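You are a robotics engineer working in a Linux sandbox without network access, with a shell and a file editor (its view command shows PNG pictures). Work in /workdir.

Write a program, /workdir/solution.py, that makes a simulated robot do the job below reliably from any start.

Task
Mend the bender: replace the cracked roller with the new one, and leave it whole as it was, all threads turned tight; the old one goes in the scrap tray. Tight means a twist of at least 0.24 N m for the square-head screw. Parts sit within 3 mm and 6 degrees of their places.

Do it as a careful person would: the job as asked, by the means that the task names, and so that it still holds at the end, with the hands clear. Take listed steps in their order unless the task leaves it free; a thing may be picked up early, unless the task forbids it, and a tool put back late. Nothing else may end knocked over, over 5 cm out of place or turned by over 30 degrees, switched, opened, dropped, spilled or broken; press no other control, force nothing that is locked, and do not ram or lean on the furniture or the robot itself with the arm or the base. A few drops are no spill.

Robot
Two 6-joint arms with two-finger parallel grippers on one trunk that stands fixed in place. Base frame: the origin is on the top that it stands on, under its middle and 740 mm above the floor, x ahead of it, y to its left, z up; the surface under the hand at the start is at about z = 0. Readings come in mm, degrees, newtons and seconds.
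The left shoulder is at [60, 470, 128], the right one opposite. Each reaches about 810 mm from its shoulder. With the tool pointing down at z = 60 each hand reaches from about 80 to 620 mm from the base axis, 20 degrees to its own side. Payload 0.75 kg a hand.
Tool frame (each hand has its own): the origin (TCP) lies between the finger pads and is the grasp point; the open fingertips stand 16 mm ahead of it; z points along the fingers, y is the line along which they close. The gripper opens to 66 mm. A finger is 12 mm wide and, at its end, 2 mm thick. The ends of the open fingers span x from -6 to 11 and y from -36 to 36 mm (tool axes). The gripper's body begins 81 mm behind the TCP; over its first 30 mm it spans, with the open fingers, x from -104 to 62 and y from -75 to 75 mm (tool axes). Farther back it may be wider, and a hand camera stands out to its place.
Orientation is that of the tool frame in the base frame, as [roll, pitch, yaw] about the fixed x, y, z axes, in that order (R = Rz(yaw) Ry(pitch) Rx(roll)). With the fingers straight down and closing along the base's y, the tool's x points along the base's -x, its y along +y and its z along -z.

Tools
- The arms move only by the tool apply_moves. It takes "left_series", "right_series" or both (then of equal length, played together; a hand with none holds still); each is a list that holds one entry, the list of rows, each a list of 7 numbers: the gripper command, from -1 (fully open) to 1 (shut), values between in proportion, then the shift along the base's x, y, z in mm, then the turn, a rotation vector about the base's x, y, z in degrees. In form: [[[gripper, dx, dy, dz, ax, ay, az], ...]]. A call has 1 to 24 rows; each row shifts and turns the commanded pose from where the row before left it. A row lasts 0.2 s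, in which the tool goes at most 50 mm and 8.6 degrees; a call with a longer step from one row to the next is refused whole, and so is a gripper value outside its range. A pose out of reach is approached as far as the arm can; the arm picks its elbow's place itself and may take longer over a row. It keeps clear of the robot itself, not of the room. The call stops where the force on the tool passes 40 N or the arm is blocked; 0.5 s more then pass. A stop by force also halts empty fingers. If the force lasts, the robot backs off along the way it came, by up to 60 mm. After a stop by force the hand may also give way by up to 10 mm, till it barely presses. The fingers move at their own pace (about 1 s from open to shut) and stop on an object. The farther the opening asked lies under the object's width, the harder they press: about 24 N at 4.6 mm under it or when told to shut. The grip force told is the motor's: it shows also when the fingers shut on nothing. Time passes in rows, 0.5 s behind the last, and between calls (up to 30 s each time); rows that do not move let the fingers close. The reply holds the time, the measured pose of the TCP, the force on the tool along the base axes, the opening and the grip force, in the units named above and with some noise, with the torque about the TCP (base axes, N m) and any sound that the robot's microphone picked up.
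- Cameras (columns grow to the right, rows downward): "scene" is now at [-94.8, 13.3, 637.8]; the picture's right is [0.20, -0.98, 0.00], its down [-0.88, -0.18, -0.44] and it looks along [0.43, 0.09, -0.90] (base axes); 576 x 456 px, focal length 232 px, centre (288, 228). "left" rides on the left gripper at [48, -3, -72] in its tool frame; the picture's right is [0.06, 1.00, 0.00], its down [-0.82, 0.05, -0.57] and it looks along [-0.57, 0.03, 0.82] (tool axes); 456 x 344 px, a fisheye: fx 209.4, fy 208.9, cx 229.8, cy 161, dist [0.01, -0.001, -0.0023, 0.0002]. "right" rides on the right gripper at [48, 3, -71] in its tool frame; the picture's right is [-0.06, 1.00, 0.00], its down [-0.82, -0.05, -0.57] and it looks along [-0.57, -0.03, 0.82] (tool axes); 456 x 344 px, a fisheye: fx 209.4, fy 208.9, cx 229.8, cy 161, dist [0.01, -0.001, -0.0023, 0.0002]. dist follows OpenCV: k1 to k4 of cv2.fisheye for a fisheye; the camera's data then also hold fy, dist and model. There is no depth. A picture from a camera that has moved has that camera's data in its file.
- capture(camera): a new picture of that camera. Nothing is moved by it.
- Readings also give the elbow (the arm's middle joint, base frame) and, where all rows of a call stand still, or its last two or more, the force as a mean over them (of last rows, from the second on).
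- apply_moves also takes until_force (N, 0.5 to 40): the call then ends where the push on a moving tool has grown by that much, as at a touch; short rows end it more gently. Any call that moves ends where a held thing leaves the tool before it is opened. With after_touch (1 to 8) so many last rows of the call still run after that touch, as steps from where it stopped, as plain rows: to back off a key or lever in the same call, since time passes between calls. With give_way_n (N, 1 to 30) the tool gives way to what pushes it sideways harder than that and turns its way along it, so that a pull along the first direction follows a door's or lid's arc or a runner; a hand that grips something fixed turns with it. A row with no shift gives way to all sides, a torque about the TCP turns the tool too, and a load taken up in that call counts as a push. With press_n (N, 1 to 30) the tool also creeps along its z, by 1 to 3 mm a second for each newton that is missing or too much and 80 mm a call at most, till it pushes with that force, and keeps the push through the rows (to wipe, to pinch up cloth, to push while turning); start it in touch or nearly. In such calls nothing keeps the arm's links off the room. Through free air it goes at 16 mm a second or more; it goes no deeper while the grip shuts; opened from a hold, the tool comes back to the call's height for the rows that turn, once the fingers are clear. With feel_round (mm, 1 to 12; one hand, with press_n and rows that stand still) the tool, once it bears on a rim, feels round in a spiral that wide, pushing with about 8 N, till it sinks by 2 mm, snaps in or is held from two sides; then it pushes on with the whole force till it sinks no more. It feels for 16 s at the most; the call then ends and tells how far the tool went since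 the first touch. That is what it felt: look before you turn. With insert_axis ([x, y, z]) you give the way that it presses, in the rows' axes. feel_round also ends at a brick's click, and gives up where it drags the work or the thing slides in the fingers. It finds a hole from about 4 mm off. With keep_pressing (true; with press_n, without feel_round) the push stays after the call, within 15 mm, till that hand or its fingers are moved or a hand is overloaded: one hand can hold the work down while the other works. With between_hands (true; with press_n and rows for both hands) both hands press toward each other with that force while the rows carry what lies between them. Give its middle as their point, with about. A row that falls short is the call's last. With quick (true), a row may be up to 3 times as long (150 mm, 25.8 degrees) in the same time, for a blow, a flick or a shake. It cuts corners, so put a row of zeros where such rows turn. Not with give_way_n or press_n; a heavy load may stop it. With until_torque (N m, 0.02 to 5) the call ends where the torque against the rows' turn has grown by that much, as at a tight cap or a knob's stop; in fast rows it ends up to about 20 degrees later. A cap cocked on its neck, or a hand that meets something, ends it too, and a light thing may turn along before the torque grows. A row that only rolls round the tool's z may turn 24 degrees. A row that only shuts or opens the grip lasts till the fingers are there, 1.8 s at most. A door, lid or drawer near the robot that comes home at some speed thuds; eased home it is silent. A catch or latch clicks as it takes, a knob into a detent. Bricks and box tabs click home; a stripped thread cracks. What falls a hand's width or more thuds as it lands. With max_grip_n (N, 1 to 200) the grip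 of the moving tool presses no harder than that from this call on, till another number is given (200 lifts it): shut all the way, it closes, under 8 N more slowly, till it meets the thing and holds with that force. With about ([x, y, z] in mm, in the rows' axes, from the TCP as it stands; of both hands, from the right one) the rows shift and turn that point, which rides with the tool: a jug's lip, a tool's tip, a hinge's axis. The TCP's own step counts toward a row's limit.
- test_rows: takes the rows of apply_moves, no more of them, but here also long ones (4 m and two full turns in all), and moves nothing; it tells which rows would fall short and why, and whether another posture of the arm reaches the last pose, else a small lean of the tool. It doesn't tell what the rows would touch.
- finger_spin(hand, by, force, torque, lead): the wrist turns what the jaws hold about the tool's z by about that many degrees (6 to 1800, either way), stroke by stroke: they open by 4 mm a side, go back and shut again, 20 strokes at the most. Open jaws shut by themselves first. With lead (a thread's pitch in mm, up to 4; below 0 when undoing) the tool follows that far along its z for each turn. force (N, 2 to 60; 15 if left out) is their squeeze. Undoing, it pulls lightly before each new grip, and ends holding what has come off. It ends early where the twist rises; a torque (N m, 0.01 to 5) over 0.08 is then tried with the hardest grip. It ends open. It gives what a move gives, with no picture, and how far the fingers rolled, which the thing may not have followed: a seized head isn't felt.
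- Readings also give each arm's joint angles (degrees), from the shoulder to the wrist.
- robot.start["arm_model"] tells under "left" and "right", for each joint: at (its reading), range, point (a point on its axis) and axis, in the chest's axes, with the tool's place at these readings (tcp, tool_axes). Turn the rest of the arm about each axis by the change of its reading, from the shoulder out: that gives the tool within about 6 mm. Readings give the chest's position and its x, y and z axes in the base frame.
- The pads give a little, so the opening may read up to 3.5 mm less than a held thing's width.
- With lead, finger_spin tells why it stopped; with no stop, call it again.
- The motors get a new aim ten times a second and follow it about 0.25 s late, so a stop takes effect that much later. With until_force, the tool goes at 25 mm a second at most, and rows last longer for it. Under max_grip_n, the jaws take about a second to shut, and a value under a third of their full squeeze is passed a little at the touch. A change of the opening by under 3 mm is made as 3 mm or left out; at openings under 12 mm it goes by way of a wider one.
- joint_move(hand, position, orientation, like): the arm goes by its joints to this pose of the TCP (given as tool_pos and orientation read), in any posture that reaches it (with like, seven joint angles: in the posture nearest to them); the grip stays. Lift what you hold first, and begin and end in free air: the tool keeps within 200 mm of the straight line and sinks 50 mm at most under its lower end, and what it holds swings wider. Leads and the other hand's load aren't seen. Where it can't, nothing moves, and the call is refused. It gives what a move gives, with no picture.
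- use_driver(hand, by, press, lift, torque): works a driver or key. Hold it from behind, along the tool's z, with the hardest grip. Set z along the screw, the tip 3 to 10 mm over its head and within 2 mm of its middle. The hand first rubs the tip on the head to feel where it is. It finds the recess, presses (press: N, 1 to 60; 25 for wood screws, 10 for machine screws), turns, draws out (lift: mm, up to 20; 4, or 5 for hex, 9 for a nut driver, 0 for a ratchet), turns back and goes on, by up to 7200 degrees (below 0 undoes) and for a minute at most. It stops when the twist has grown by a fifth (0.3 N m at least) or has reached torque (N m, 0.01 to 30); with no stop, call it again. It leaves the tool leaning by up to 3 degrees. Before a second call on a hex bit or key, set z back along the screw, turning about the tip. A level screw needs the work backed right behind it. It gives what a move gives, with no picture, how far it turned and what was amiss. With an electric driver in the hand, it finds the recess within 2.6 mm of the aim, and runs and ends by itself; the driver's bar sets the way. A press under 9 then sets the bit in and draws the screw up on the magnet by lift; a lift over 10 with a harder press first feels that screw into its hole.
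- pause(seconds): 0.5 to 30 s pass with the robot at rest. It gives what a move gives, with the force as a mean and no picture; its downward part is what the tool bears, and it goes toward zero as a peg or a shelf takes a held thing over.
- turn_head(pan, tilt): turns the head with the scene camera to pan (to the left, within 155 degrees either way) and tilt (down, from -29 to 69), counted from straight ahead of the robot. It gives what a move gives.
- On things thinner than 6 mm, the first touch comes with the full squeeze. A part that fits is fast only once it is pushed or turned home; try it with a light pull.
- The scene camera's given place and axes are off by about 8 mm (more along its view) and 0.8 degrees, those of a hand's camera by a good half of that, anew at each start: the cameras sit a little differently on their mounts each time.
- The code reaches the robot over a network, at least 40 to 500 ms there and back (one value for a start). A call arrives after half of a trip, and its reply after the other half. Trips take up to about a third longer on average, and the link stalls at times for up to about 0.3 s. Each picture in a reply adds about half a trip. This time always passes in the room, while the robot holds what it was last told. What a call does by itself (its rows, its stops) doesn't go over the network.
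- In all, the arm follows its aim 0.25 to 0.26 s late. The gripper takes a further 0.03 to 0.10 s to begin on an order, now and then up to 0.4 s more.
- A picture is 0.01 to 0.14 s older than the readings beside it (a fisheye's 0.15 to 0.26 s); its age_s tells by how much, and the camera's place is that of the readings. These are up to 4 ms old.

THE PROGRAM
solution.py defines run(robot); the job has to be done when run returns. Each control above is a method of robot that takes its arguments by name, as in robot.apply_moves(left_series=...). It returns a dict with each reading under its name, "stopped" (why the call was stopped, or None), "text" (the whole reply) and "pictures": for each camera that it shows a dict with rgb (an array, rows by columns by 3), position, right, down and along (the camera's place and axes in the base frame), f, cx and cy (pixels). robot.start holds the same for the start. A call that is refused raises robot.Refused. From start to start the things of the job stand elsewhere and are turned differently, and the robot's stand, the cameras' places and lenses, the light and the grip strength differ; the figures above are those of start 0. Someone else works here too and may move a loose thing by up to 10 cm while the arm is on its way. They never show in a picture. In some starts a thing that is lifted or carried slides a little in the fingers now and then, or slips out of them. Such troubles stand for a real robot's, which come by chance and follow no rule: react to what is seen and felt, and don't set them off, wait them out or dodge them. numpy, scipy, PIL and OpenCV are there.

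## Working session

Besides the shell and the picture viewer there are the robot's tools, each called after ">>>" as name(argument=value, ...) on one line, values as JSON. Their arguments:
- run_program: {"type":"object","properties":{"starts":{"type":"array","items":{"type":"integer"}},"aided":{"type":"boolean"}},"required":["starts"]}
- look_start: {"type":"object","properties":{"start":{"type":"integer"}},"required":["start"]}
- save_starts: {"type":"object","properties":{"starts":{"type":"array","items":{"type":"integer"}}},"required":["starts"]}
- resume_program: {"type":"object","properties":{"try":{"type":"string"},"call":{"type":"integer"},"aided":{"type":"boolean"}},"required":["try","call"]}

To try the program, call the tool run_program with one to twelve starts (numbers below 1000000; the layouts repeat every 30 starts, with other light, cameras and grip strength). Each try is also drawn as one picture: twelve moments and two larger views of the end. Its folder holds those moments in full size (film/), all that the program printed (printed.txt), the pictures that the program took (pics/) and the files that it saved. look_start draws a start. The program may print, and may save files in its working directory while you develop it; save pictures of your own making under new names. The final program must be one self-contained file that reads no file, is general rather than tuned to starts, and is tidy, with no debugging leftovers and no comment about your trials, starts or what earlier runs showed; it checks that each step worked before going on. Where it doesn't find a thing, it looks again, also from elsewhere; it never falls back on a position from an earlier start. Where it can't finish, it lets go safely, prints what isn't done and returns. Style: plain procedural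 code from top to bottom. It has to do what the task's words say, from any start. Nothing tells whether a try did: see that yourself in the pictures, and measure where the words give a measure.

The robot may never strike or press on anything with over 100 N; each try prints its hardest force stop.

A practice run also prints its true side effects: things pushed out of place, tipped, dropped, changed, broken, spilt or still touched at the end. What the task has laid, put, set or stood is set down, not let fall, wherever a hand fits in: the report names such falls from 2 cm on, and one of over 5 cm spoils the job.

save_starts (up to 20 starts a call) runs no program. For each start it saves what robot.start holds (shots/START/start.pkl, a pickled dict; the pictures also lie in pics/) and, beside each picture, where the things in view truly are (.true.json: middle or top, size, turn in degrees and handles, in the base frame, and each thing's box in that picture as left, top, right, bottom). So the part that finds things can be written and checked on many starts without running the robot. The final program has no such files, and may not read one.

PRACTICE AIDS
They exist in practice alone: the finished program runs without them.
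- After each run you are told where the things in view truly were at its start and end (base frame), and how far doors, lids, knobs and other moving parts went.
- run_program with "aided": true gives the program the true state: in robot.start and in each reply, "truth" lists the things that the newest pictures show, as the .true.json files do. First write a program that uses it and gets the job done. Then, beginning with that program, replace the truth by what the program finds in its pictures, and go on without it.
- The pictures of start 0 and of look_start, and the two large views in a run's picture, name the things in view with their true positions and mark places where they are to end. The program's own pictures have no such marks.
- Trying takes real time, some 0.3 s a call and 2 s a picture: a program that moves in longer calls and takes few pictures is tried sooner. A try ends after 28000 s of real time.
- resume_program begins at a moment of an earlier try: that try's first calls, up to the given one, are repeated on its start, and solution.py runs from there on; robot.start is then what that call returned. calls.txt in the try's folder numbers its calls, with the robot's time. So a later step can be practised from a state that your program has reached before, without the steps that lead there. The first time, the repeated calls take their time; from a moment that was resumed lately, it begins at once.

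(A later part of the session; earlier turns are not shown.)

```bash
cd /workdir && cat src/g_job.py
```

```text
# ---------------------------------------------------------------- handling

POST_TOP = 47.0
NUDGES = [(0, 0, 0), (0, 0, 0), *(2.2 * outward(np.arange(0.0, 360, 60)))]


def check_way(arm, stopped):
    if stopped:
        raise Trouble(f"the {arm.name} hand was stopped: {stopped}")


def check_grip(arm, width, stopped=None):
    if abs(arm.width - width) > 3.5:
        arm.held, arm.load = None, 0.0
        raise Trouble(f"the {arm.name} jaws stand at {arm.width} mm instead of {width} mm")
    check_way(arm, stopped)


def held_pose(arm):
    return tool_pose(arm) @ arm.held


def put(arm, pose, stride=5.0):
    """Take the held part in a straight line to this pose."""
    return go(arm, pose @ np.linalg.inv(arm.held), stride)


def come_down(arm, grip):
    check_way(arm, go(arm, grip, 6.0))
    if tool_pose(arm)[2, 3] > grip[2, 3] + 6:
        raise Trouble(f"the {arm.name} fingers stand on something")


def let_go(arm, width, height=30.0):
    set_jaws(arm, width)
    arm.held, arm.load = None, 0.0
    go(arm, within_reach(arm, lifted(tool_pose(arm), height)), 8.0)


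def free_hand(arm):
    """Lower what the hand holds till it rests, let go and rise."""
    if arm.held is not None:
        go(arm, lifted(tool_pose(arm), -held_pose(arm)[2, 3] - 4), 4.0, until_force=14)
    if arm.held is not None or tool_pose(arm)[2, 3] < 100:
        let_go(arm, min(OPENING, max(arm.width + 14, 44)), 45)


def lower_over_post(arm, seat, depth, width, see_held, nudges):
    """Line the held part's bore up with the post and take it down to its seat, which is so deep under the post's top."""
    for nudge in nudges:
        target = moved(seat, nudge)
        hover = lifted(target, depth + 7)
        for _ in range(6):
            check_grip(arm, width, settle(arm, hover @ np.linalg.inv(arm.held)))
            see_held()
            note('hover', (held_pose(arm) - hover)[:3, 3], turn_between(hover, held_pose(arm)))
            if level_gap(held_pose(arm), hover) < 1.0 and np.linalg.norm(turn_between(hover, held_pose(arm))) < 2.0:
                break
        check_grip(arm, width, put(arm, lifted(target, depth - 8), 4.0))
        see_held()
        note('mouth', (held_pose(arm) - seat)[:3, 3], arm)
        if held_pose(arm)[2, 3] < seat[2, 3] + depth - 3.5:
            for push in (2, 7):
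                check_grip(arm, width, put(arm, lifted(target, -push)))
                note('seat', (held_pose(arm) - seat)[:3, 3], arm)
                if held_pose(arm)[2, 3] < seat[2, 3] + 2:
                    break
            return True
        check_grip(arm, width, put(arm, lifted(hover, 4)))
    return False


# ---------------------------------------------------------------- getting to know the place

def survey(shop):
    """Find the bender, and measure each hand's camera and each arm's errors on its plate."""
    for arm in shop.arms:
        set_jaws(arm, OPENING)
        park(arm)
        rest(arm)
        seat = seat_camera(arm.name, [(take_picture(shop.robot, arm.name), arm.width)])
        note('seat', seat is not None)
        arm.mount, arm.taught = arm.mount if seat is None else seat, False
    shop.bench = spot_from_head(shop, "bench")
    last = nearest_arm(shop, shop.bench)
    for trust, arm in zip((0.9, 0.5), sorted(shop.arms, key=lambda arm: arm is last)):
        near_end = min((shop.bench @ frame((0, y, 170)) for y in (0, -110)), key=lambda end: level_gap(end, PARKED[arm.name]))
        look_from(shop, use(shop, arm), pointing_down(near_end[:3, 3], 180))
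        if not arm.taught:
            raise Trouble(f"the {arm.name} hand's camera does not make out the bender")
        error = trust * (arm.read - tool_pose(arm))[:3, 3] * (1, 1, 0)
        arm.offset = inverse(arm, moved(tool_pose(arm), error), arm.joints) - arm.joints
        shop.bench, shop.scene_error = moved(shop.bench, error), shop.scene_error + error
        note('bench', shop.bench[:3, 3], arm.offset)
    shop.lever, shop.rollers = shop.bench, {"old": lifted(shop.bench, PLATE_TOP)}
    return True


# ---------------------------------------------------------------- the screw

PITCH = 1.25
THREAD = 4.2 * 360          # degrees from tight to free
HEAD_WIDTH = 10.8           # what the jaws read on the square head's flats
TIGHT_GRIP = 76.5           # the TCP's height on the head of the tight screw
LOOSE_GRIP = 81.5           # and on the head of the loose one


def screw_grip(shop, heading, height, aside=0.5):
    return shop.bench @ pointing_down((0, 0, height), heading) @ frame((-aside, 0, 0))


def stroke_ends(shop, arm):
    """The least and the greatest heading over the screw that the wrist allows, a multiple of 90 degrees apart."""
    ahead = 180 - heading_of(shop.bench)
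    wrist = posture(arm, screw_grip(shop, ahead, 100))[5]
    headings = [heading for heading in range(-360, 721, 90) if abs(wrist + heading - ahead) < 166]
    return headings[0], headings[-1]


def come_down_on_screw(shop, arm, grip, tolerance):
    hover = lifted(grip, 97 - grip[2, 3])
    set_jaws(arm, 46)
    for _ in range(4):
        settle(arm, hover)
        look(shop, arm)
        if level_gap(tool_pose(arm), hover) > tolerance:
            settle_within(arm, hover, tolerance)
        go(arm, grip, 5.0)
        if level_gap(tool_pose(arm), grip) < tolerance + 0.4 and abs(tool_pose(arm)[2, 3] - grip[2, 3]) < 2.0:
            return
        go(arm, hover, 8.0)
    come_down(arm, grip)


def grip_afresh(shop, arm, heading, back, height):
    """Open the jaws, turn them back by so much to this heading and shut them on the head again."""
    set_jaws(arm, 40)
    check_way(arm, roll(arm, back))
    grip = screw_grip(shop, heading, height)
    for _ in range(4):
        check_way(arm, settle(arm, grip))
        if level_gap(tool_pose(arm), grip) < 2.0 and abs(tool_pose(arm)[2, 3] - height) < 2.0:
            break
    set_jaws(arm, 0)


def undo_screw(shop):
    """Turn the screw out of its thread. It stays standing in the disc."""
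    arm = use(shop, nearest_arm(shop, shop.bench))
    first, last = stroke_ends(shop, arm)
    look_from(shop, arm, screw_grip(shop, first, 130))
    come_down_on_screw(shop, arm, screw_grip(shop, first, TIGHT_GRIP + min(5.0, PITCH * shop.undone / 360)), 1.2)
    set_jaws(arm, 0)
    while True:
        rise = PITCH * np.clip(THREAD - shop.undone - 180, 0, last - first) / 360
        check_grip(arm, HEAD_WIDTH, roll(arm, last - first, rise))
        shop.undone += last - first
        note('undo', shop.undone, arm)
        if shop.undone > THREAD + 270:
            break
        grip_afresh(shop, arm, first, first - last, min(LOOSE_GRIP, TIGHT_GRIP + PITCH * shop.undone / 360))
    let_go(arm, 40)
    return True


def centre_screw(shop, arm, heading, nudge):
    """Shut the jaws on the loose screw from two sides in turn, which stands it upright over its hole."""
    found = 0
    for side in (-90, 0) * 3:
        come_down_on_screw(shop, arm, moved(screw_grip(shop, heading + side, LOOSE_GRIP + 1), nudge), 0.7)
        set_jaws(arm, 0)
        if arm.width > HEAD_WIDTH + 1.5:
            set_jaws(arm, 26)
            roll(arm, -25)
            set_jaws(arm, 0)
            roll(arm, 25)
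        note('flats', arm)
        found = found + 1 if abs(arm.width - HEAD_WIDTH) < 1.5 else 0
        if found >= 2 and side == 0:
            return
        let_go(arm, 46, 16)
    raise Trouble("the jaws do not find the screw's head")


def run_screw_in(shop):
    """Start the screw in its thread and turn it down till it bears on the disc."""
    arm = use(shop, nearest_arm(shop, shop.bench))
    last, first = stroke_ends(shop, arm)
    look_from(shop, arm, screw_grip(shop, first - 90, 130))
    centre_screw(shop, arm, first, 0.5 * np.array(NUDGES[shop.attempt % len(NUDGES)]))
    go(arm, lifted(tool_pose(arm), -3), 2.0)
    for turned in range(0, int(THREAD + 720), first - last):
        if turned:
            grip_afresh(shop, arm, first, first - last, max(TIGHT_GRIP + 1, LOOSE_GRIP - PITCH * turned / 360))
        stopped = roll(arm, last - first, -PITCH * (first - last) / 360, 12.0, until_torque=0.15)
        note('in', turned, arm, stopped)
        check_grip(arm, HEAD_WIDTH)
        if stopped:
            shop.flats = heading_of(np.linalg.inv(shop.bench) @ tool_pose(arm))
            let_go(arm, 40)
            return True
    raise Trouble("the screw has not taken its thread")


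def tighten_screw(shop):
    """Twist the screw till the torque, less the wrist's own friction, is well over what is asked."""
    arm = use(shop, nearest_arm(shop, shop.bench))
    middle = np.mean(stroke_ends(shop, arm))
    heading = middle + wrap(shop.flats - middle, 90)
    travel(arm, screw_grip(shop, heading + 12, 105))
    friction = []
    for _ in range(3):
        roll(arm, -4)
        friction.append(arm.torque[2])
    come_down_on_screw(shop, arm, screw_grip(shop, heading, TIGHT_GRIP + 0.5, (1.5, 0.5, 2.5)[shop.attempt % 3]), 0.8)
    check_grip(arm, HEAD_WIDTH, set_jaws(arm, 0))
    shut, twist = arm.width, 0.0
    note('flats', np.array(friction) * 100, arm)
    for _ in range(20):
        roll(arm, -4)
        note('tight', arm)
        twist = max(twist, arm.torque[2] - max(0.0, np.mean(friction)))
        if arm.width > shut + 0.5:
            break
        shop.flats = heading_of(np.linalg.inv(shop.bench) @ tool_pose(arm))
        if twist > 0.4:
            break
    roll(arm, 3)
    let_go(arm, 40)
    print(f"The screw was twisted with {twist:.2f} N m.")
    return twist > 0.32


# ---------------------------------------------------------------- the lever, with the disc and the screw riding on its eye

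BAR_WIDTH = 21.7
LEVER_GRIP = pointing_down((0, -64, 51), 270) @ frame((-2, 0, 0))       # in the lever's axes, where it balances
ASIDE = frame((70, -14, -0.5), (0, 0, -29))                             # on its rest and its pin, clear of the post


def find_lever(shop):
    """Measure the lever and its disc from two sides; the arm is left over the place to grip."""
    arm = use(shop, nearest_arm(shop, shop.lever @ LEVER_GRIP))
    set_jaws(arm, OPENING)
    side = min((0, 180), key=lambda side: abs(wrap(heading_of(shop.lever) + side - 180)))
    level = frame(shop.lever[:3, 3] * (1, 1, 0), (0, 0, heading_of(shop.lever)))
    pictures = [look_from(shop, arm, level @ pointing_down((0, -95, 140), side) @ frame((-8, 0, 0)))]
    guess, score = best_match(pictures[0], carry(level, (0, -95, 46)), 230, 2, LEVER_PATTERN, range(0, 360, 2))
    note('lever match', score)
    lever = see_lever(pictures, guess, None, (6, 6, 0.5, 0.3, 0.1, 3)) if score > 0.4 else None
    if lever is None:
        park(arm)
        shop.lever = spot_from_head(shop, "lever")
        raise Trouble("the lever is not where it was left")
    shop.lever = lever
    pictures.append(look_from(shop, arm, lifted(lever @ LEVER_GRIP, 55)))
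    lever = see_lever(pictures, lever, None, (6, 6, 6, 4, 0.1, 3))
    if lever is None:
        raise Trouble("the lever's outline does not show")
    shop.lever, shop.disc = lever, see_disc(pictures[0], lever)
    return arm


def see_held_lever(shop, arm):
    picture = look(shop, arm)
    lever = see_lever([picture], held_pose(arm), shop.disc, (1, 0.05, 0.5, 4, 0.05, 2))
    if lever is not None:
        arm.held = np.linalg.inv(tool_pose(arm)) @ lever
    shop.lever = held_pose(arm)


def lift_lever(shop, arm):
    """Grip the lever and lift it level till its eye is above the post."""
    grip = shop.lever @ LEVER_GRIP
    set_jaws(arm, 48)
    settle_within(arm, lifted(grip, 22), 2.0)
    come_down(arm, grip)
    check_grip(arm, BAR_WIDTH, set_jaws(arm, 0))
    look(shop, arm)
    arm.held, arm.load = np.linalg.inv(tool_pose(arm)) @ shop.lever, 5.4
    level = frame(shop.lever[:3, 3] * (1, 1, 0), (0, 0, heading_of(shop.lever)))
    for height in (26, 30, 34):
        check_grip(arm, BAR_WIDTH, put(arm, lifted(level, height)))
        see_held_lever(shop, arm)
        if shop.lever[2, 3] > 20:
            return True
    check_grip(arm, BAR_WIDTH, put(arm, level))
    let_go(arm, 48)
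    return False


def put_lever_aside(shop, arm):
    aside = shop.bench @ ASIDE
    check_grip(arm, BAR_WIDTH, put(arm, lifted(aside, 25), 10.0))
    see_held_lever(shop, arm)
    check_grip(arm, BAR_WIDTH, put(arm, lifted(aside, -3)))
    shop.lever = held_pose(arm)
    let_go(arm, 48)


def lies_at(lever, goal, slack, angle):
    return level_gap(lever, goal) < slack and abs(wrap(heading_of(lever) - heading_of(goal))) < angle and lever[2, 3] < 5


def take_lever_off(shop):
    arm = find_lever(shop)
    if lies_at(shop.lever, shop.bench @ ASIDE, 12, 10):
        return True
    if lift_lever(shop, arm):
        put_lever_aside(shop, arm)
    else:
        shop.undone = THREAD - 360
        undo_screw(shop)
    return False


def put_lever_back(shop):
    arm = find_lever(shop)
    if lies_at(shop.lever, shop.bench, 2.8, 2.5):
        return True
    if lift_lever(shop, arm):
        check_grip(arm, BAR_WIDTH, put(arm, lifted(shop.bench, 25), 10.0))
        see_held_lever(shop, arm)
        nudges = [along * shop.bench[:3, 1] for along in (0, 2.5, -2.5)]
        if lower_over_post(arm, shop.bench, 13, BAR_WIDTH, lambda: see_held_lever(shop, arm), nudges):
            let_go(arm, 48)
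        else:
            put_lever_aside(shop, arm)
    return False


# ---------------------------------------------------------------- the rollers

ROLLER_WIDTH = 49.8
ROLLER_POINTS = np.vstack([25 * outward(np.arange(0.0, 360, 45)), np.zeros(3)])


def roller_grips(pose, lean=0):
    middle = carry(pose, 11 * UP) + 2 * UP
    return [pointing_down(middle, heading) @ frame(turn=(0, lean, 0)) @ frame((-2, 0, -10)) for heading in range(0, 360, 15)]


def choose_grip(shop, age, goal):
    """The arm and the grip for the roller: upright, and by an arm that also reaches the goal, if that can be."""
    things = obstacles(shop, without=[age, "post"])
    able = [arm for arm in shop.arms if best_pose(shop, [arm], roller_grips(goal), things)]
    for arms, leans in ((able, [0]), (shop.arms, [0]), (shop.arms, [-20, 20]), (shop.arms, [-35, 35])):
        choice = best_pose(shop, arms, [grip for lean in leans for grip in roller_grips(shop.rollers[age], lean)], things)
        if choice:
            return choice
    raise Trouble(f"no hand gets at the {age} roller")


def see_lying_roller(shop, arm, age):
    """Measure the roller under the hand; returns how far it is from where it was thought to be."""
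    near = frame(shop.rollers[age][:3, 3] * (1, 1, 0))
    pose = see_roller(look(shop, arm), age, near, 125, (0, 6, 12, 22, 34, 46), 2)
    if pose is None:
        raise Trouble(f"the {arm.name} hand's camera does not find the {age} roller")
    shop.rollers[age] = pose
    return level_gap(pose, near)


def go_over_roller(shop, age, goal):
    """Find the things on the table anew and bring an open hand just over the roller; returns the arm and its grip."""
    for arm in shop.arms:
        park(arm)
    shop.tray, shop.key = spot_from_head(shop, "tray"), spot_from_head(shop, "key", needed=False)
    for name in shop.loose:
        pose = spot_from_head(shop, name, needed=name == age)
        shop.rollers.update({} if pose is None else {name: pose})
    for _ in range(5):
        arm, grip = choose_grip(shop, age, goal())
        set_jaws(use(shop, arm), OPENING)
        travel(arm, within_reach(arm, lifted(grip, 110)))
        for height in (None, 45):
            if height:
                check_way(arm, go(arm, lifted(grip, height)))
            before = shop.rollers[age]
            if see_lying_roller(shop, arm, age) > (6 if height else 20):
                break
            grip = moved(grip, carry(shop.rollers[age], 11 * UP) - carry(before, 11 * UP))
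        else:
            if elbow_room(carry(grip, hand_points(OPENING)), obstacles(shop, without=[age, "post"])) > 0:
                return arm, lifted(grip, max(0.0, 20 - grip[2, 3]))
    raise Trouble(f"the {age} roller does not stay put")


def see_held_roller(shop, arm, age):
    picture = look(shop, arm)
    pose = see_roller(picture, age, held_pose(arm), 46, (-10, -5, 0, 5), 4)
    if pose is not None:
        arm.held = np.linalg.inv(tool_pose(arm)) @ pose


def take_roller(shop, arm, age, grip):
    settle_within(arm, lifted(grip, 26), 2.0)
    come_down(arm, grip)
    check_grip(arm, ROLLER_WIDTH, set_jaws(arm, 0))
    arm.held, arm.load = np.linalg.inv(tool_pose(arm)) @ shop.rollers[age], 2.8
    shop.loose.add(age)
    see_held_roller(shop, arm, age)


def pose_to_place(shop, arm, age, place):
    """The tool pose with the most room that stands the held roller on this place; None if there is none."""
    poses = [place @ frame(turn=(0, 0, heading)) @ np.linalg.inv(arm.held) for heading in range(0, 360, 15)]
    choice = best_pose(shop, [arm], poses, obstacles(shop, without=[age, "post"]))
    return choice and choice[1]


def carry_roller(shop, arm, age, end):
    """Lift the roller and carry it to just over this tool pose."""
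    points = np.vstack([hand_points(ROLLER_WIDTH), carry(arm.held, ROLLER_POINTS)])
    way = low_way(arm, end, points, obstacles(shop, without=[age]))
    for extra in (0, 6):
        check_grip(arm, ROLLER_WIDTH, go(arm, lifted(way[0], extra), 6.0))
        if tool_pose(arm)[2, 3] > way[0][2, 3] - 5:
            break
    check_grip(arm, ROLLER_WIDTH, follow(arm, way_through(arm, way[1:])))
    see_held_roller(shop, arm, age)


def upright(arm, place):
    """The held roller's pose when it stands on this place, turned as it is now."""
    return frame(place[:3, 3], (0, 0, heading_of(held_pose(arm))))


def set_roller_down(shop, arm, age, place):
    place = upright(arm, place)
    check_grip(arm, ROLLER_WIDTH, put(arm, lifted(place, 10)))
    check_grip(arm, ROLLER_WIDTH, put(arm, lifted(place, -3), 4.0))
    note('down', held_pose(arm)[:3, 3], arm)
    shop.rollers[age] = place
    let_go(arm, 62, 45)


def hand_over(shop, giver, age, goal):
    """Set the held roller down where the other arm reaches it too, near the way to the goal."""
    taker = next(arm for arm in shop.arms if arm is not giver)
    things, here = obstacles(shop, without=[age]), shop.rollers[age]
    places = [frame((x, y, 0)) for x in range(110, 400, 20) for y in range(-80, 81, 20)]
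    for place in sorted(places, key=lambda p: level_gap(p, here) + level_gap(p, goal) + abs(p[1, 3])):
        if elbow_room(carry(place, ROLLER_POINTS), things) > 22 and best_pose(shop, [taker], roller_grips(place), things):
            end = pose_to_place(shop, giver, age, place)
            if end is not None:
                carry_roller(shop, giver, age, end)
                return set_roller_down(shop, giver, age, place)
    raise Trouble("there is no place to hand the roller over")


def in_tray(shop, pose):
    return (np.abs((np.linalg.inv(shop.tray) @ pose)[:2, 3]) < (58, 43)).all()


def scrap_old_roller(shop):
    if "old" in shop.loose:
        for arm in shop.arms:
            park(arm)
        shop.tray, shop.rollers["old"] = spot_from_head(shop, "tray"), spot_from_head(shop, "old")
        if in_tray(shop, shop.rollers["old"]):
            return True
    arm, grip = go_over_roller(shop, "old", lambda: lifted(shop.tray, 4))
    take_roller(shop, arm, "old", grip)
    for _ in range(3):
        floor = lifted(shop.tray, 4)
        end = pose_to_place(shop, arm, "old", floor)
        if end is None:
            hand_over(shop, arm, "old", floor)
            return False
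        carry_roller(shop, arm, "old", lifted(end, 44))
        shop.tray = spot_from_head(shop, "tray")
        if level_gap(shop.tray, floor) < 20:
            set_roller_down(shop, arm, "old", floor)
            return False
    raise Trouble("the scrap tray does not stay put")


def fit_new_roller(shop):
    def is_seated():
        return level_gap(shop.rollers["new"], seat) < 3 and shop.rollers["new"][2, 3] < PLATE_TOP + 4

    seat = lifted(shop.bench, PLATE_TOP)
    arm, grip = go_over_roller(shop, "new", lambda: seat)
    if is_seated():
        return True
    take_roller(shop, arm, "new", grip)
    end = pose_to_place(shop, arm, "new", seat)
    if end is None:
        hand_over(shop, arm, "new", seat)
        return False
    carry_roller(shop, arm, "new", end)
    if not lower_over_post(arm, upright(arm, seat), 35, ROLLER_WIDTH, lambda: see_held_roller(shop, arm, "new"), NUDGES):
        hand_over(shop, arm, "new", seat)
        return False
    shop.rollers["new"] = seat
    let_go(arm, 62, 60)
    see_lying_roller(shop, arm, "new")
    return is_seated()


# ---------------------------------------------------------------- the job

STEPS = [("find the bender", survey, 3), ("undo the screw", undo_screw, 4), ("take the lever off", take_lever_off, 8),
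         ("put the cracked roller in the scrap tray", scrap_old_roller, 9), ("fit the new roller", fit_new_roller, 9),
         ("put the lever back", put_lever_back, 8), ("run the screw in", run_screw_in, 5), ("tighten the screw", tighten_screw, 6)]


def keep_trying(shop, step, attempts):
    """Run a step till it has seen or felt that it is done."""
    for shop.attempt in range(attempts):
        try:
            if step(shop):
                return True
        except (Trouble, shop.robot.Refused) as trouble:
            print(f"Setback: {trouble}.")
            note_trouble(trouble)
            for arm in shop.arms:
                with suppress(Trouble, shop.robot.Refused):
                    free_hand(arm)
    return False


def run(robot):
    shop = SimpleNamespace(robot=robot, arms=[make_arm(robot, "left"), make_arm(robot, "right")], head=None,
                           scene_error=np.zeros(3), undone=0.0, loose={"new"})
    for done, (_, step, attempts) in enumerate(STEPS):
        if not keep_trying(shop, step, attempts):
            print("Not done:", "; ".join(what for what, _, _ in STEPS[done:]) + ".")
            break
    else:
        print("The bender is mended.")
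    for arm in shop.arms:
        with suppress(Trouble, robot.Refused):
            park(arm)
```

```bash
cd /workdir && cat dev/lib.py dev/hooks.py dev/drive.py; cat solution.py
```

```text
import glob as _g
for _f in sorted(_g.glob('/workdir/src/[a-y]_*.py')): exec(compile(open(_f).read(),_f,'exec'))
import pickle, json, time, os, sys
from PIL import Image
np.set_printoptions(linewidth=200,suppress=True,precision=2)
def start_of(i):
    s=pickle.load(open(f'/workdir/shots/{i}/start.pkl','rb'))
    for p in s['pictures'].values(): p['rgb']=p['rgb'].astype(np.float32)
    return s
def truth_of(i): return {t['name']:t for t in json.load(open(f'/workdir/shots/{i}/pics/000_scene.true.json'))['things']}
def loadpic(path):
    p=json.load(open(path.replace('.png','.json'))); p['rgb']=np.array(Image.open(path).convert('RGB')).astype(np.float32); return p
# dev logging: wraps the robot, keeps truth and per-picture data
import inspect
TRUTH={}; META=[]; CALLS=[0]; NOW=[0]
def note(*a):
    o=[]
    for x in a:
        if isinstance(x,SimpleNamespace):
            T=tool_pose(x); o.append(f"[{x.name} {T[:3,3].round(1)} z{(T[:2,2]*57.3).round(1)} h{heading_of(T):.0f} F{x.force.round(0)} M{x.torque[2]:.2f} w{x.width}]")
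        elif isinstance(x,dict): o.append(f"{x.get('centre')} yaw {x.get('yaw')} tilt {x.get('tilt')}")
        elif isinstance(x,np.ndarray): o.append(str(x.round(1)))
        else: o.append(str(x))
    print(f'#{CALLS[0]} {NOW[0]:.0f}s',*o,file=LOG,flush=True)
LOG=open('log.txt','a')
class Spy:
    def __init__(s,r): s.r=r; s.start=r.start; s.Refused=r.Refused
    def __getattr__(s,n):
        f=getattr(s.r,n)
        def g(**k):
            out=f(**k); CALLS[0]+=1; NOW[0]=out.get('time_s',NOW[0])
            for t in out.get('truth',[]) or []: TRUTH[t['name']]=t
            if n=='capture':
                META.append(dict(call=CALLS[0],name=k['camera'],pic={a:(np.array(b,np.uint8) if a=='rgb' else b) for a,b in out['pictures'][k['camera']].items()},truth={t['name']:t for t in out.get('truth',[]) or []},stack=[x.function for x in inspect.stack()[1:8]]))
            if out.get('stopped'): note('STOP',n,out['stopped'])
            for l in out.get('text','').split('\n'):
                if 'sound' in l.lower() or 'heard' in l.lower(): note('SOUND',l)
            return out
        return g
def dump():
    pickle.dump(META,open('meta.pkl','wb'))
def snapshot(shop,tag):
    d=dict(vars(shop)); d.pop('robot'); d['arms']=[{k:v for k,v in vars(a).items() if k!='robot'} for a in shop.arms]
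    pickle.dump((d,CALLS[0],dict(TRUTH)),open(f'snap_{tag}.pkl','wb')); note('SNAP',tag)
def revive(robot,path):
    d,CALLS[0],t=pickle.load(open(path,'rb')); TRUTH.update(t)
    d['arms']=[SimpleNamespace(robot=robot,**a) for a in d['arms']]
    return SimpleNamespace(robot=robot,**d)
exec(open('/workdir/dev/lib.py').read())
exec(open('/workdir/dev/hooks.py').read())
import traceback
def note_look(shop,arm,count,before):
    META[-1].update(camera=tool_pose(arm)@arm.mount,tool=tool_pose(arm),n=count,bench=shop.bench,width=arm.width)
    jump=((np.linalg.inv(shop.bench)@tool_pose(arm))-before)[:3,3]
    if count and (count<60 or np.abs(jump).max()>3): note('look n',count,'jump',jump)
    BENCH[0]=shop.bench
BENCH=[None]; TB=[None]
def note_part(name,pose,score,share):
    t=TRUTH.get({'old':'cracked roller','new':'new roller','disc':'cover disc','lever':'bending lever'}[name]); e=''
    if t:
        if TB[0] is None: TB[0]=frame(np.array(TRUTH['bending lever']['centre'])*[1,1,0]+[0,95,0])
        P=TB[0]@np.linalg.inv(BENCH[0])@pose
        if name=='lever':
            T=frame(t['centre'],(0,0,t['yaw']+90))@frame((0,95.25,-32)); T[2,3]=TRUTH['cover disc']['centre'][2]-50.5
            e=f"err {(carry(P,(0,0,32))-T[:3,3]-(0,0,32)).round(1)} yaw {wrap(heading_of(P)-heading_of(T)):.1f} tilt {tilt_of(P):.1f}/{t['tilt']}"
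        else: e=f"err {(carry(P,(0,0,50.5 if name=='disc' else 11))-t['centre']).round(1)} tilt {tilt_of(P):.1f}/{t['tilt']}"
        if name=='disc': s=TRUTH['square-head screw']; e+=f" screw {np.array(s['centre'])-t['centre']} {s['tilt']}"
    note(' see',name,(np.linalg.inv(BENCH[0])@pose)[:3,3],f'{score:.2f} {share:.2f}',e)
def note_trouble(e): note('TROUBLE',e,[f'{f.name}:{f.lineno}' for f in traceback.extract_tb(e.__traceback__)][1:])
def drive(robot,resume=None,first=0,until=99,hook=None):
    robot=Spy(robot)
    for t in robot.start.get('truth',[]) or []: TRUTH[t['name']]=t
    try:
        if resume: shop=revive(robot,f'/workdir/runs/{resume}/snap_{first}.pkl'); TB[0]=shop.TB
        else: shop = SimpleNamespace(robot=robot, arms=[make_arm(robot, "left"), make_arm(robot, "right")], head=None, scene_error=np.zeros(3), undone=0.0, loose={"new"})
        if TB[0] is None and 'bending lever' in TRUTH: TB[0]=frame(np.array(TRUTH['bending lever']['centre'])*[1,1,0]+[0,95,0])
        shop.TB=TB[0]
        if hook: hook(shop)
        for k,(what,step,n) in enumerate(STEPS):
            if k<first or k>=until: continue
            snapshot(shop,k)
            if not keep_trying(shop,step,n): print('NOT DONE',what); note('NOT DONE',what); break
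        for arm in shop.arms: park(arm)
        note('END')
    finally: dump()
exec(open('/workdir/dev/drive.py').read())
def run(robot): drive(robot)
```

>>> run_program(starts=[1], aided=true)

```text
start 1: the program ran to its end; ended at 485 s after 307 calls; force stops 0; side effects: none; picture: runs/023_start1/film.png
truly, at the start (base frame, mm): new roller middle [112.0, -249.0, 11.0], turned -48.0 degrees; bending lever middle [205.0, -50.0, 32.0], turned -90.0 degrees; cover disc middle [205.0, 45.0, 51.0], turned -90.0 degrees; square-head screw middle [205.0, 45.0, 55.0], turned -90.0 degrees; cracked roller middle [205.0, 45.0, 23.0], turned -90.0 degrees; bender scrap top [140.0, 223.0, 4.0], turned -69.0 degrees; box key middle [223.0, -287.0, 63.0], turned -71.0 degrees; key stand middle [223.0, -287.0, 14.0], turned -71.0 degrees; leaflet middle [502.0, 55.0, 133.0], turned -88.0 degrees; scrap tray middle [140.0, 223.0, 18.0], turned -69.0 degrees
truly, at the end (base frame, mm): new roller middle [205.0, 45.0, 23.0], turned -48.0 degrees; bending lever middle [204.0, -51.0, 32.0], turned -90.0 degrees; cover disc middle [205.0, 45.0, 51.0], turned -90.0 degrees; square-head screw middle [205.0, 45.0, 55.0], turned -17.0 degrees; cracked roller middle [139.0, 230.0, 15.0], turned 139.0 degrees; bender scrap top [140.0, 223.0, 4.0], turned -69.0 degrees; box key middle [223.0, -287.0, 63.0], turned -71.0 degrees; key stand middle [223.0, -287.0, 14.0], turned -71.0 degrees; scrap tray middle [140.0, 223.0, 18.0], turned -69.0 degrees
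Setback: the scene camera does not find it (tray).
The screw was twisted with 0.39 N m.
```

```bash
cd /workdir && cat runs/023_start1/log.txt | cut -c1-220
```

```text
#0 0s SNAP 0
#5 5s seat True
#10 10s seat True
#13 13s spot bench [212.  47.   0.] 1.0
#16 18s look n 181 jump [-1.6  7.2  3.3]
#16 18s bench [213.5  40.6   0. ] [-0.5 -2.3  2.7  1.3 -3.9 -5. ]
#20 25s look n 168 jump [  8.3 -11.8  -1.1]
#20 25s bench [209.3  46.4   0. ] [ 2.1  0.6 -0.6 -5.5 -1.1  2.3]
#20 25s SNAP 1
#24 33s look n 167 jump [ 3.3  0.2 -0.9]
#31 44s undo 270.0 [left [210.9  48.8  76.9] z[-0.1  0.5] h-89 F[0. 4. 4.] M-0.04 w10.9]
#36 55s undo 540.0 [left [210.7  47.8  79.4] z[0.  0.3] h-89 F[-0.  4. -1.] M-0.02 w10.9]
#41 67s undo 810.0 [left [210.7  48.7  79.3] z[-0.1  0.4] h-90 F[-0.  4.  2.] M-0.03 w10.9]
#46 78s undo 1080.0 [left [210.8  48.   81. ] z[0.1 0.5] h-89 F[0. 4. 0.] M-0.02 w10.9]
#51 90s undo 1350.0 [left [210.6  48.6  81.1] z[0.1 0.6] h-89 F[ 1.  5. -2.] M0.02 w10.9]
#56 102s undo 1620.0 [left [210.9  47.6  82.7] z[-0.2  0.2] h-90 F[-1.  3.  0.] M-0.01 w10.9]
#61 113s undo 1890.0 [left [210.9  48.6  82.3] z[0.2 0.4] h-90 F[-0.  6.  0.] M-0.01 w10.9]
#63 116s SNAP 2
#69 125s look n 173 jump [-4.1  6.5 -0.6]
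#69 125s lever match 1.3043264028188344
#69 125s  see lever [-0.4  1.4  0.1] 0.00 0.78 err [-0.4  1.3 -0.4] yaw -0.0 tilt 0.1/0
#73 132s  see lever [-0.3  1.7  0.4] 0.00 0.69 err [-0.3  0.7 -0.1] yaw 0.2 tilt 1.3/0
#73 132s  see disc [-0.1  1.9  0.5] 0.56 0.65 err [-0.1  0.7 -0.1] tilt 1.3/0 screw [0. 0. 9.] 0
#79 140s look n 59 jump [ 0.5  0.6 -0.3]
#82 143s  see lever [ 0.3  0.5 21.9] 0.00 0.63 err [0.1 1.  1.4] yaw -0.0 tilt 0.5/2
#85 146s  see lever [ 69.5 -15.7  19.7] 0.00 0.66 err [2.1 0.9 0.2] yaw 0.1 tilt 2.2/3
#93 157s lever match 1.2868452742293075
#93 157s  see lever [ 72.9 -15.9  -0.4] 0.00 0.60 err [2.3 0.6 1.1] yaw -0.3 tilt 0.1/1
#97 164s  see lever [ 70.9 -17.2  -5.6] 0.00 0.71 err [ 0.9  0.5 -4.1] yaw -0.1 tilt 2.5/1
#97 164s  see disc [ 72.5 -14.4  -5.7] 0.62 0.80 err [ 3.6  2.5 -4.2] tilt 2.5/1 screw [0. 0. 4.] 1
#97 164s SNAP 3
#100 168s spot tray [142.5 230.4   0. ] 110.0
#101 168s spot key [ 232.9 -291.6    0. ] 105.0
#102 168s spot new [ 120. -254.    0.] 0.0
#106 175s look n 166 jump [-3.5  1.4 -1. ]
#106 175s  see old [-0.1 -0.  11.4] 0.84 0.84 err [-0.1  0.1 -0.6] tilt 0.5/0
#109 178s  see old [-0.   0.1 12.3] 0.72 0.83 err [-0.2  0.2  0.3] tilt 1.0/0
#114 186s  see old [-0.3  0.5 12.9] 0.39 0.75 err [-0.4  0.5  0.9] tilt 0.9/0
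#118 195s  see old [-63.4 185.6  19.6] 0.54 0.67 err [2.6 1.7 1.6] tilt 0.6/1
#119 195s spot tray None None
#122 198s spot tray None None
#125 201s spot tray None None
#128 204s spot tray None None
#128 204s TROUBLE the scene camera does not find it (tray) ['scrap_old_roller:474', 'spot_from_head:53']
#129 206s STOP apply_moves stopped in row 6 (left hand): the force on the tool changed by as much as was asked; the commanded pose now lies on the row's line, as far along as the tool got
#137 219s spot tray [142.5 230.4   0. ] 110.0
#138 219s spot old [136. 231.   0.] 0.0
#138 219s SNAP 4
#139 219s spot tray [142.5 230.4   0. ] 110.0
#140 219s spot key [ 232.1 -290.9    0. ] 120.0
#141 219s spot old [136. 234.   0.] 0.0
#142 219s spot new [ 118. -254.    0.] 0.0
#146 227s  see new [ -97.2 -293.4   -5. ] 0.78 0.84 err [-4.5  0.5 -5. ] tilt 1.3/0
#149 230s  see new [ -97.3 -294.8   -2.3] 0.69 0.81 err [-4.  -0.8 -2.3] tilt 1.5/0
#154 238s  see new [ -97.3 -295.2   -1.2] 0.59 0.79 err [-4.  -1.3 -1.2] tilt 1.7/0
#158 246s  see new [118.8 -69.5  21.1] 0.59 0.76 err [-1.2 -1.7  1.1] tilt 0.9/2
#160 249s down [330.9 -19.2   2.3] [right [328.9 -18.1  23.2] z[ 2.6 -1.1] h-29 F[-1. -4.  2.] M0.03 w49.6]
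#165 259s spot tray [142.5 230.4   0. ] 110.0
#166 259s spot key [ 232.1 -290.9    0. ] 120.0
#167 259s spot old [136. 231.   0.] 0.0
#168 259s spot new [336. -18.   0.] 0.0
#172 267s  see new [122.  -66.4   1.1] 0.79 0.79 err [-0.3 -1.2  1.1] tilt 1.9/0
#175 270s  see new [121.9 -66.9   1.6] 0.62 0.69 err [-0.3 -1.9  1.6] tilt 0.9/0
#180 277s  see new [121.3 -65.6   1.2] 0.57 0.73 err [-1.5 -1.8  1.2] tilt 1.8/0
#185 286s  see new [ 2.1 -3.9 61.3] 0.61 0.88 err [ 1.  -0.7  2.3] tilt 1.5/2
#188 289s  see new [ 0.5 -0.3 54.7] 0.57 0.81 err [ 1.5 -1.3  2.7] tilt 0.2/1
#188 289s hover [ 0.5 -0.3  0.7] [-0.2 -0.1  0. ]
#191 291s  see new [ 0.3 -0.3 40.8] 0.57 0.88 err [ 0.7 -0.4  1.7] tilt 5.6/8
#191 291s mouth [ 0.3 -0.3 28.8] [right [207.3  48.6  63.9] z[-0.  -0.1] h-44 F[1. 2. 9.] M-0.03 w49.6]
#192 294s seat [ 0.4 -0.2 11.1] [right [208.6  46.6  46.5] z[-2.9  4.9] h-44 F[-1. -3.  3.] M-0.02 w49.6]
#193 295s seat [ 1.  -0.   1.2] [right [209.2  46.9  36.5] z[-3.1  4.7] h-44 F[-0.  0. 15.] M0.05 w49.8]
#197 300s  see new [ 0.9 -0.6 14.6] 0.66 0.80 err [ 0.9 -0.5  2.6] tilt 0.3/0
#197 300s SNAP 5
#202 309s lever match 1.2991311563027872
#202 309s  see lever [ 73.1 -16.   -0.2] 0.00 0.60 err [2.4 0.5 1.3] yaw -0.3 tilt 0.1/1
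#206 316s  see lever [ 70.7 -16.5  -4.9] 0.00 0.71 err [ 0.5  0.7 -3.4] yaw 0.1 tilt 1.4/1
#206 316s  see disc [ 72.6 -14.   -4.9] 0.61 0.86 err [ 3.2  2.1 -3.4] tilt 1.4/1 screw [0. 0. 4.] 1
#215 326s  see lever [ 69.5 -18.   22.4] 0.00 0.66 err [ 0.5  0.  -0.1] yaw 0.3 tilt 1.1/1
#218 329s  see lever [-1.5 -1.4 23.5] 0.00 0.65 err [-2.   1.4 -0. ] yaw 0.5 tilt 0.9/2
#221 332s  see lever [-0.3 -0.6 18.2] 0.00 0.68 err [-0.7  1.1  0.7] yaw 0.3 tilt 1.0/2
#221 332s hover [-0.3 -0.6 -1.8] [-0.   1.   0.3]
#224 334s  see lever [-0.9 -0.1  4.4] 0.00 0.55 err [0.1 0.8 0.9] yaw 0.0 tilt 0.2/2
#224 334s mouth [-0.9 -0.1  4.4] [right [209.6 -15.2  54.2] z[-0.  -3.3] h-89 F[ 0.  0. -4.] M-0.03 w21.8]
#225 336s seat [-0.9  0.1 -1.1] [right [209.6 -15.1  48.6] z[ 0.  -3.2] h-89 F[ 0.  0. -3.] M-0.03 w21.8]
#232 345s lever match 1.3372410954655827
#232 345s  see lever [ 1.4  1.2 -0.4] 0.00 0.53 err [ 2.4  2.  -0.9] yaw -1.1 tilt 0.1/0
#236 352s  see lever [-0.3  1.3 -1. ] 0.00 0.70 err [ 0.7  1.7 -1.5] yaw -0.4 tilt 0.6/0
#236 352s  see disc [-0.2  2.4 -0.9] 0.58 0.61 err [-0.2  1.9 -1.4] tilt 0.6/0 screw [0. 0. 9.] 0
#236 352s SNAP 6
#247 368s flats [left [208.6  46.7  80.5] z[ 0.2 -0. ] h-179 F[ 1.  0. -1.] M0.02 w10.9]
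#256 382s flats [left [209.9  47.2  82.6] z[ 0.2 -0.2] h-89 F[ 2. -5.  2.] M-0.05 w10.9]
#258 388s in 0 [left [207.6  44.6  81.5] z[-0.1 -0.8] h1 F[-2. -2.  4.] M0.05 w10.9] None
#263 403s in 270 [left [207.   44.6  82.2] z[-0.3 -0.5] h1 F[-0. -3.  0.] M0.05 w10.9] None
#268 416s in 540 [left [207.   44.5  79.5] z[-0.5 -0.3] h1 F[-2. -1. -0.] M0.04 w10.9] None
#273 430s in 810 [left [207.   44.7  80.1] z[-0.4 -0.2] h1 F[-1. -4. -1.] M0.00 w10.9] None
#279 446s in 1080 [left [207.8  44.4  78. ] z[-0.  -0.2] h1 F[-0. -3.  0.] M0.02 w10.9] None
#284 457s STOP apply_moves stopped in row 10 (left hand): the torque grew by the amount asked; the commanded pose is now the measured one
#284 457s in 1350 [left [211.8  44.2  78.5] z[ 0.5 -0.8] h171 F[0. 0. 5.] M-0.30 w11.2] stopped in row 10 (left hand): the torque grew by the amount asked; the commanded pose is now the measured one
#286 460s SNAP 7
#299 475s flats [-2.  1.  0.] [left [209.9  46.5  76.6] z[-0.3 -0.1] h170 F[-1.  2. -0.] M-0.04 w10.9]
#300 476s tight [left [209.8  46.5  76.7] z[-0.5 -0.1] h168 F[-1.  1. -0.] M0.26 w10.9]
#301 476s tight [left [209.9  46.2  76.7] z[-0.4 -0.1] h164 F[ 0. -2.  2.] M0.39 w11.2]
#302 477s tight [left [210.   46.1  76.7] z[-0.4 -0.2] h161 F[-0. -2.  2.] M0.37 w11.5]
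#307 485s END
```

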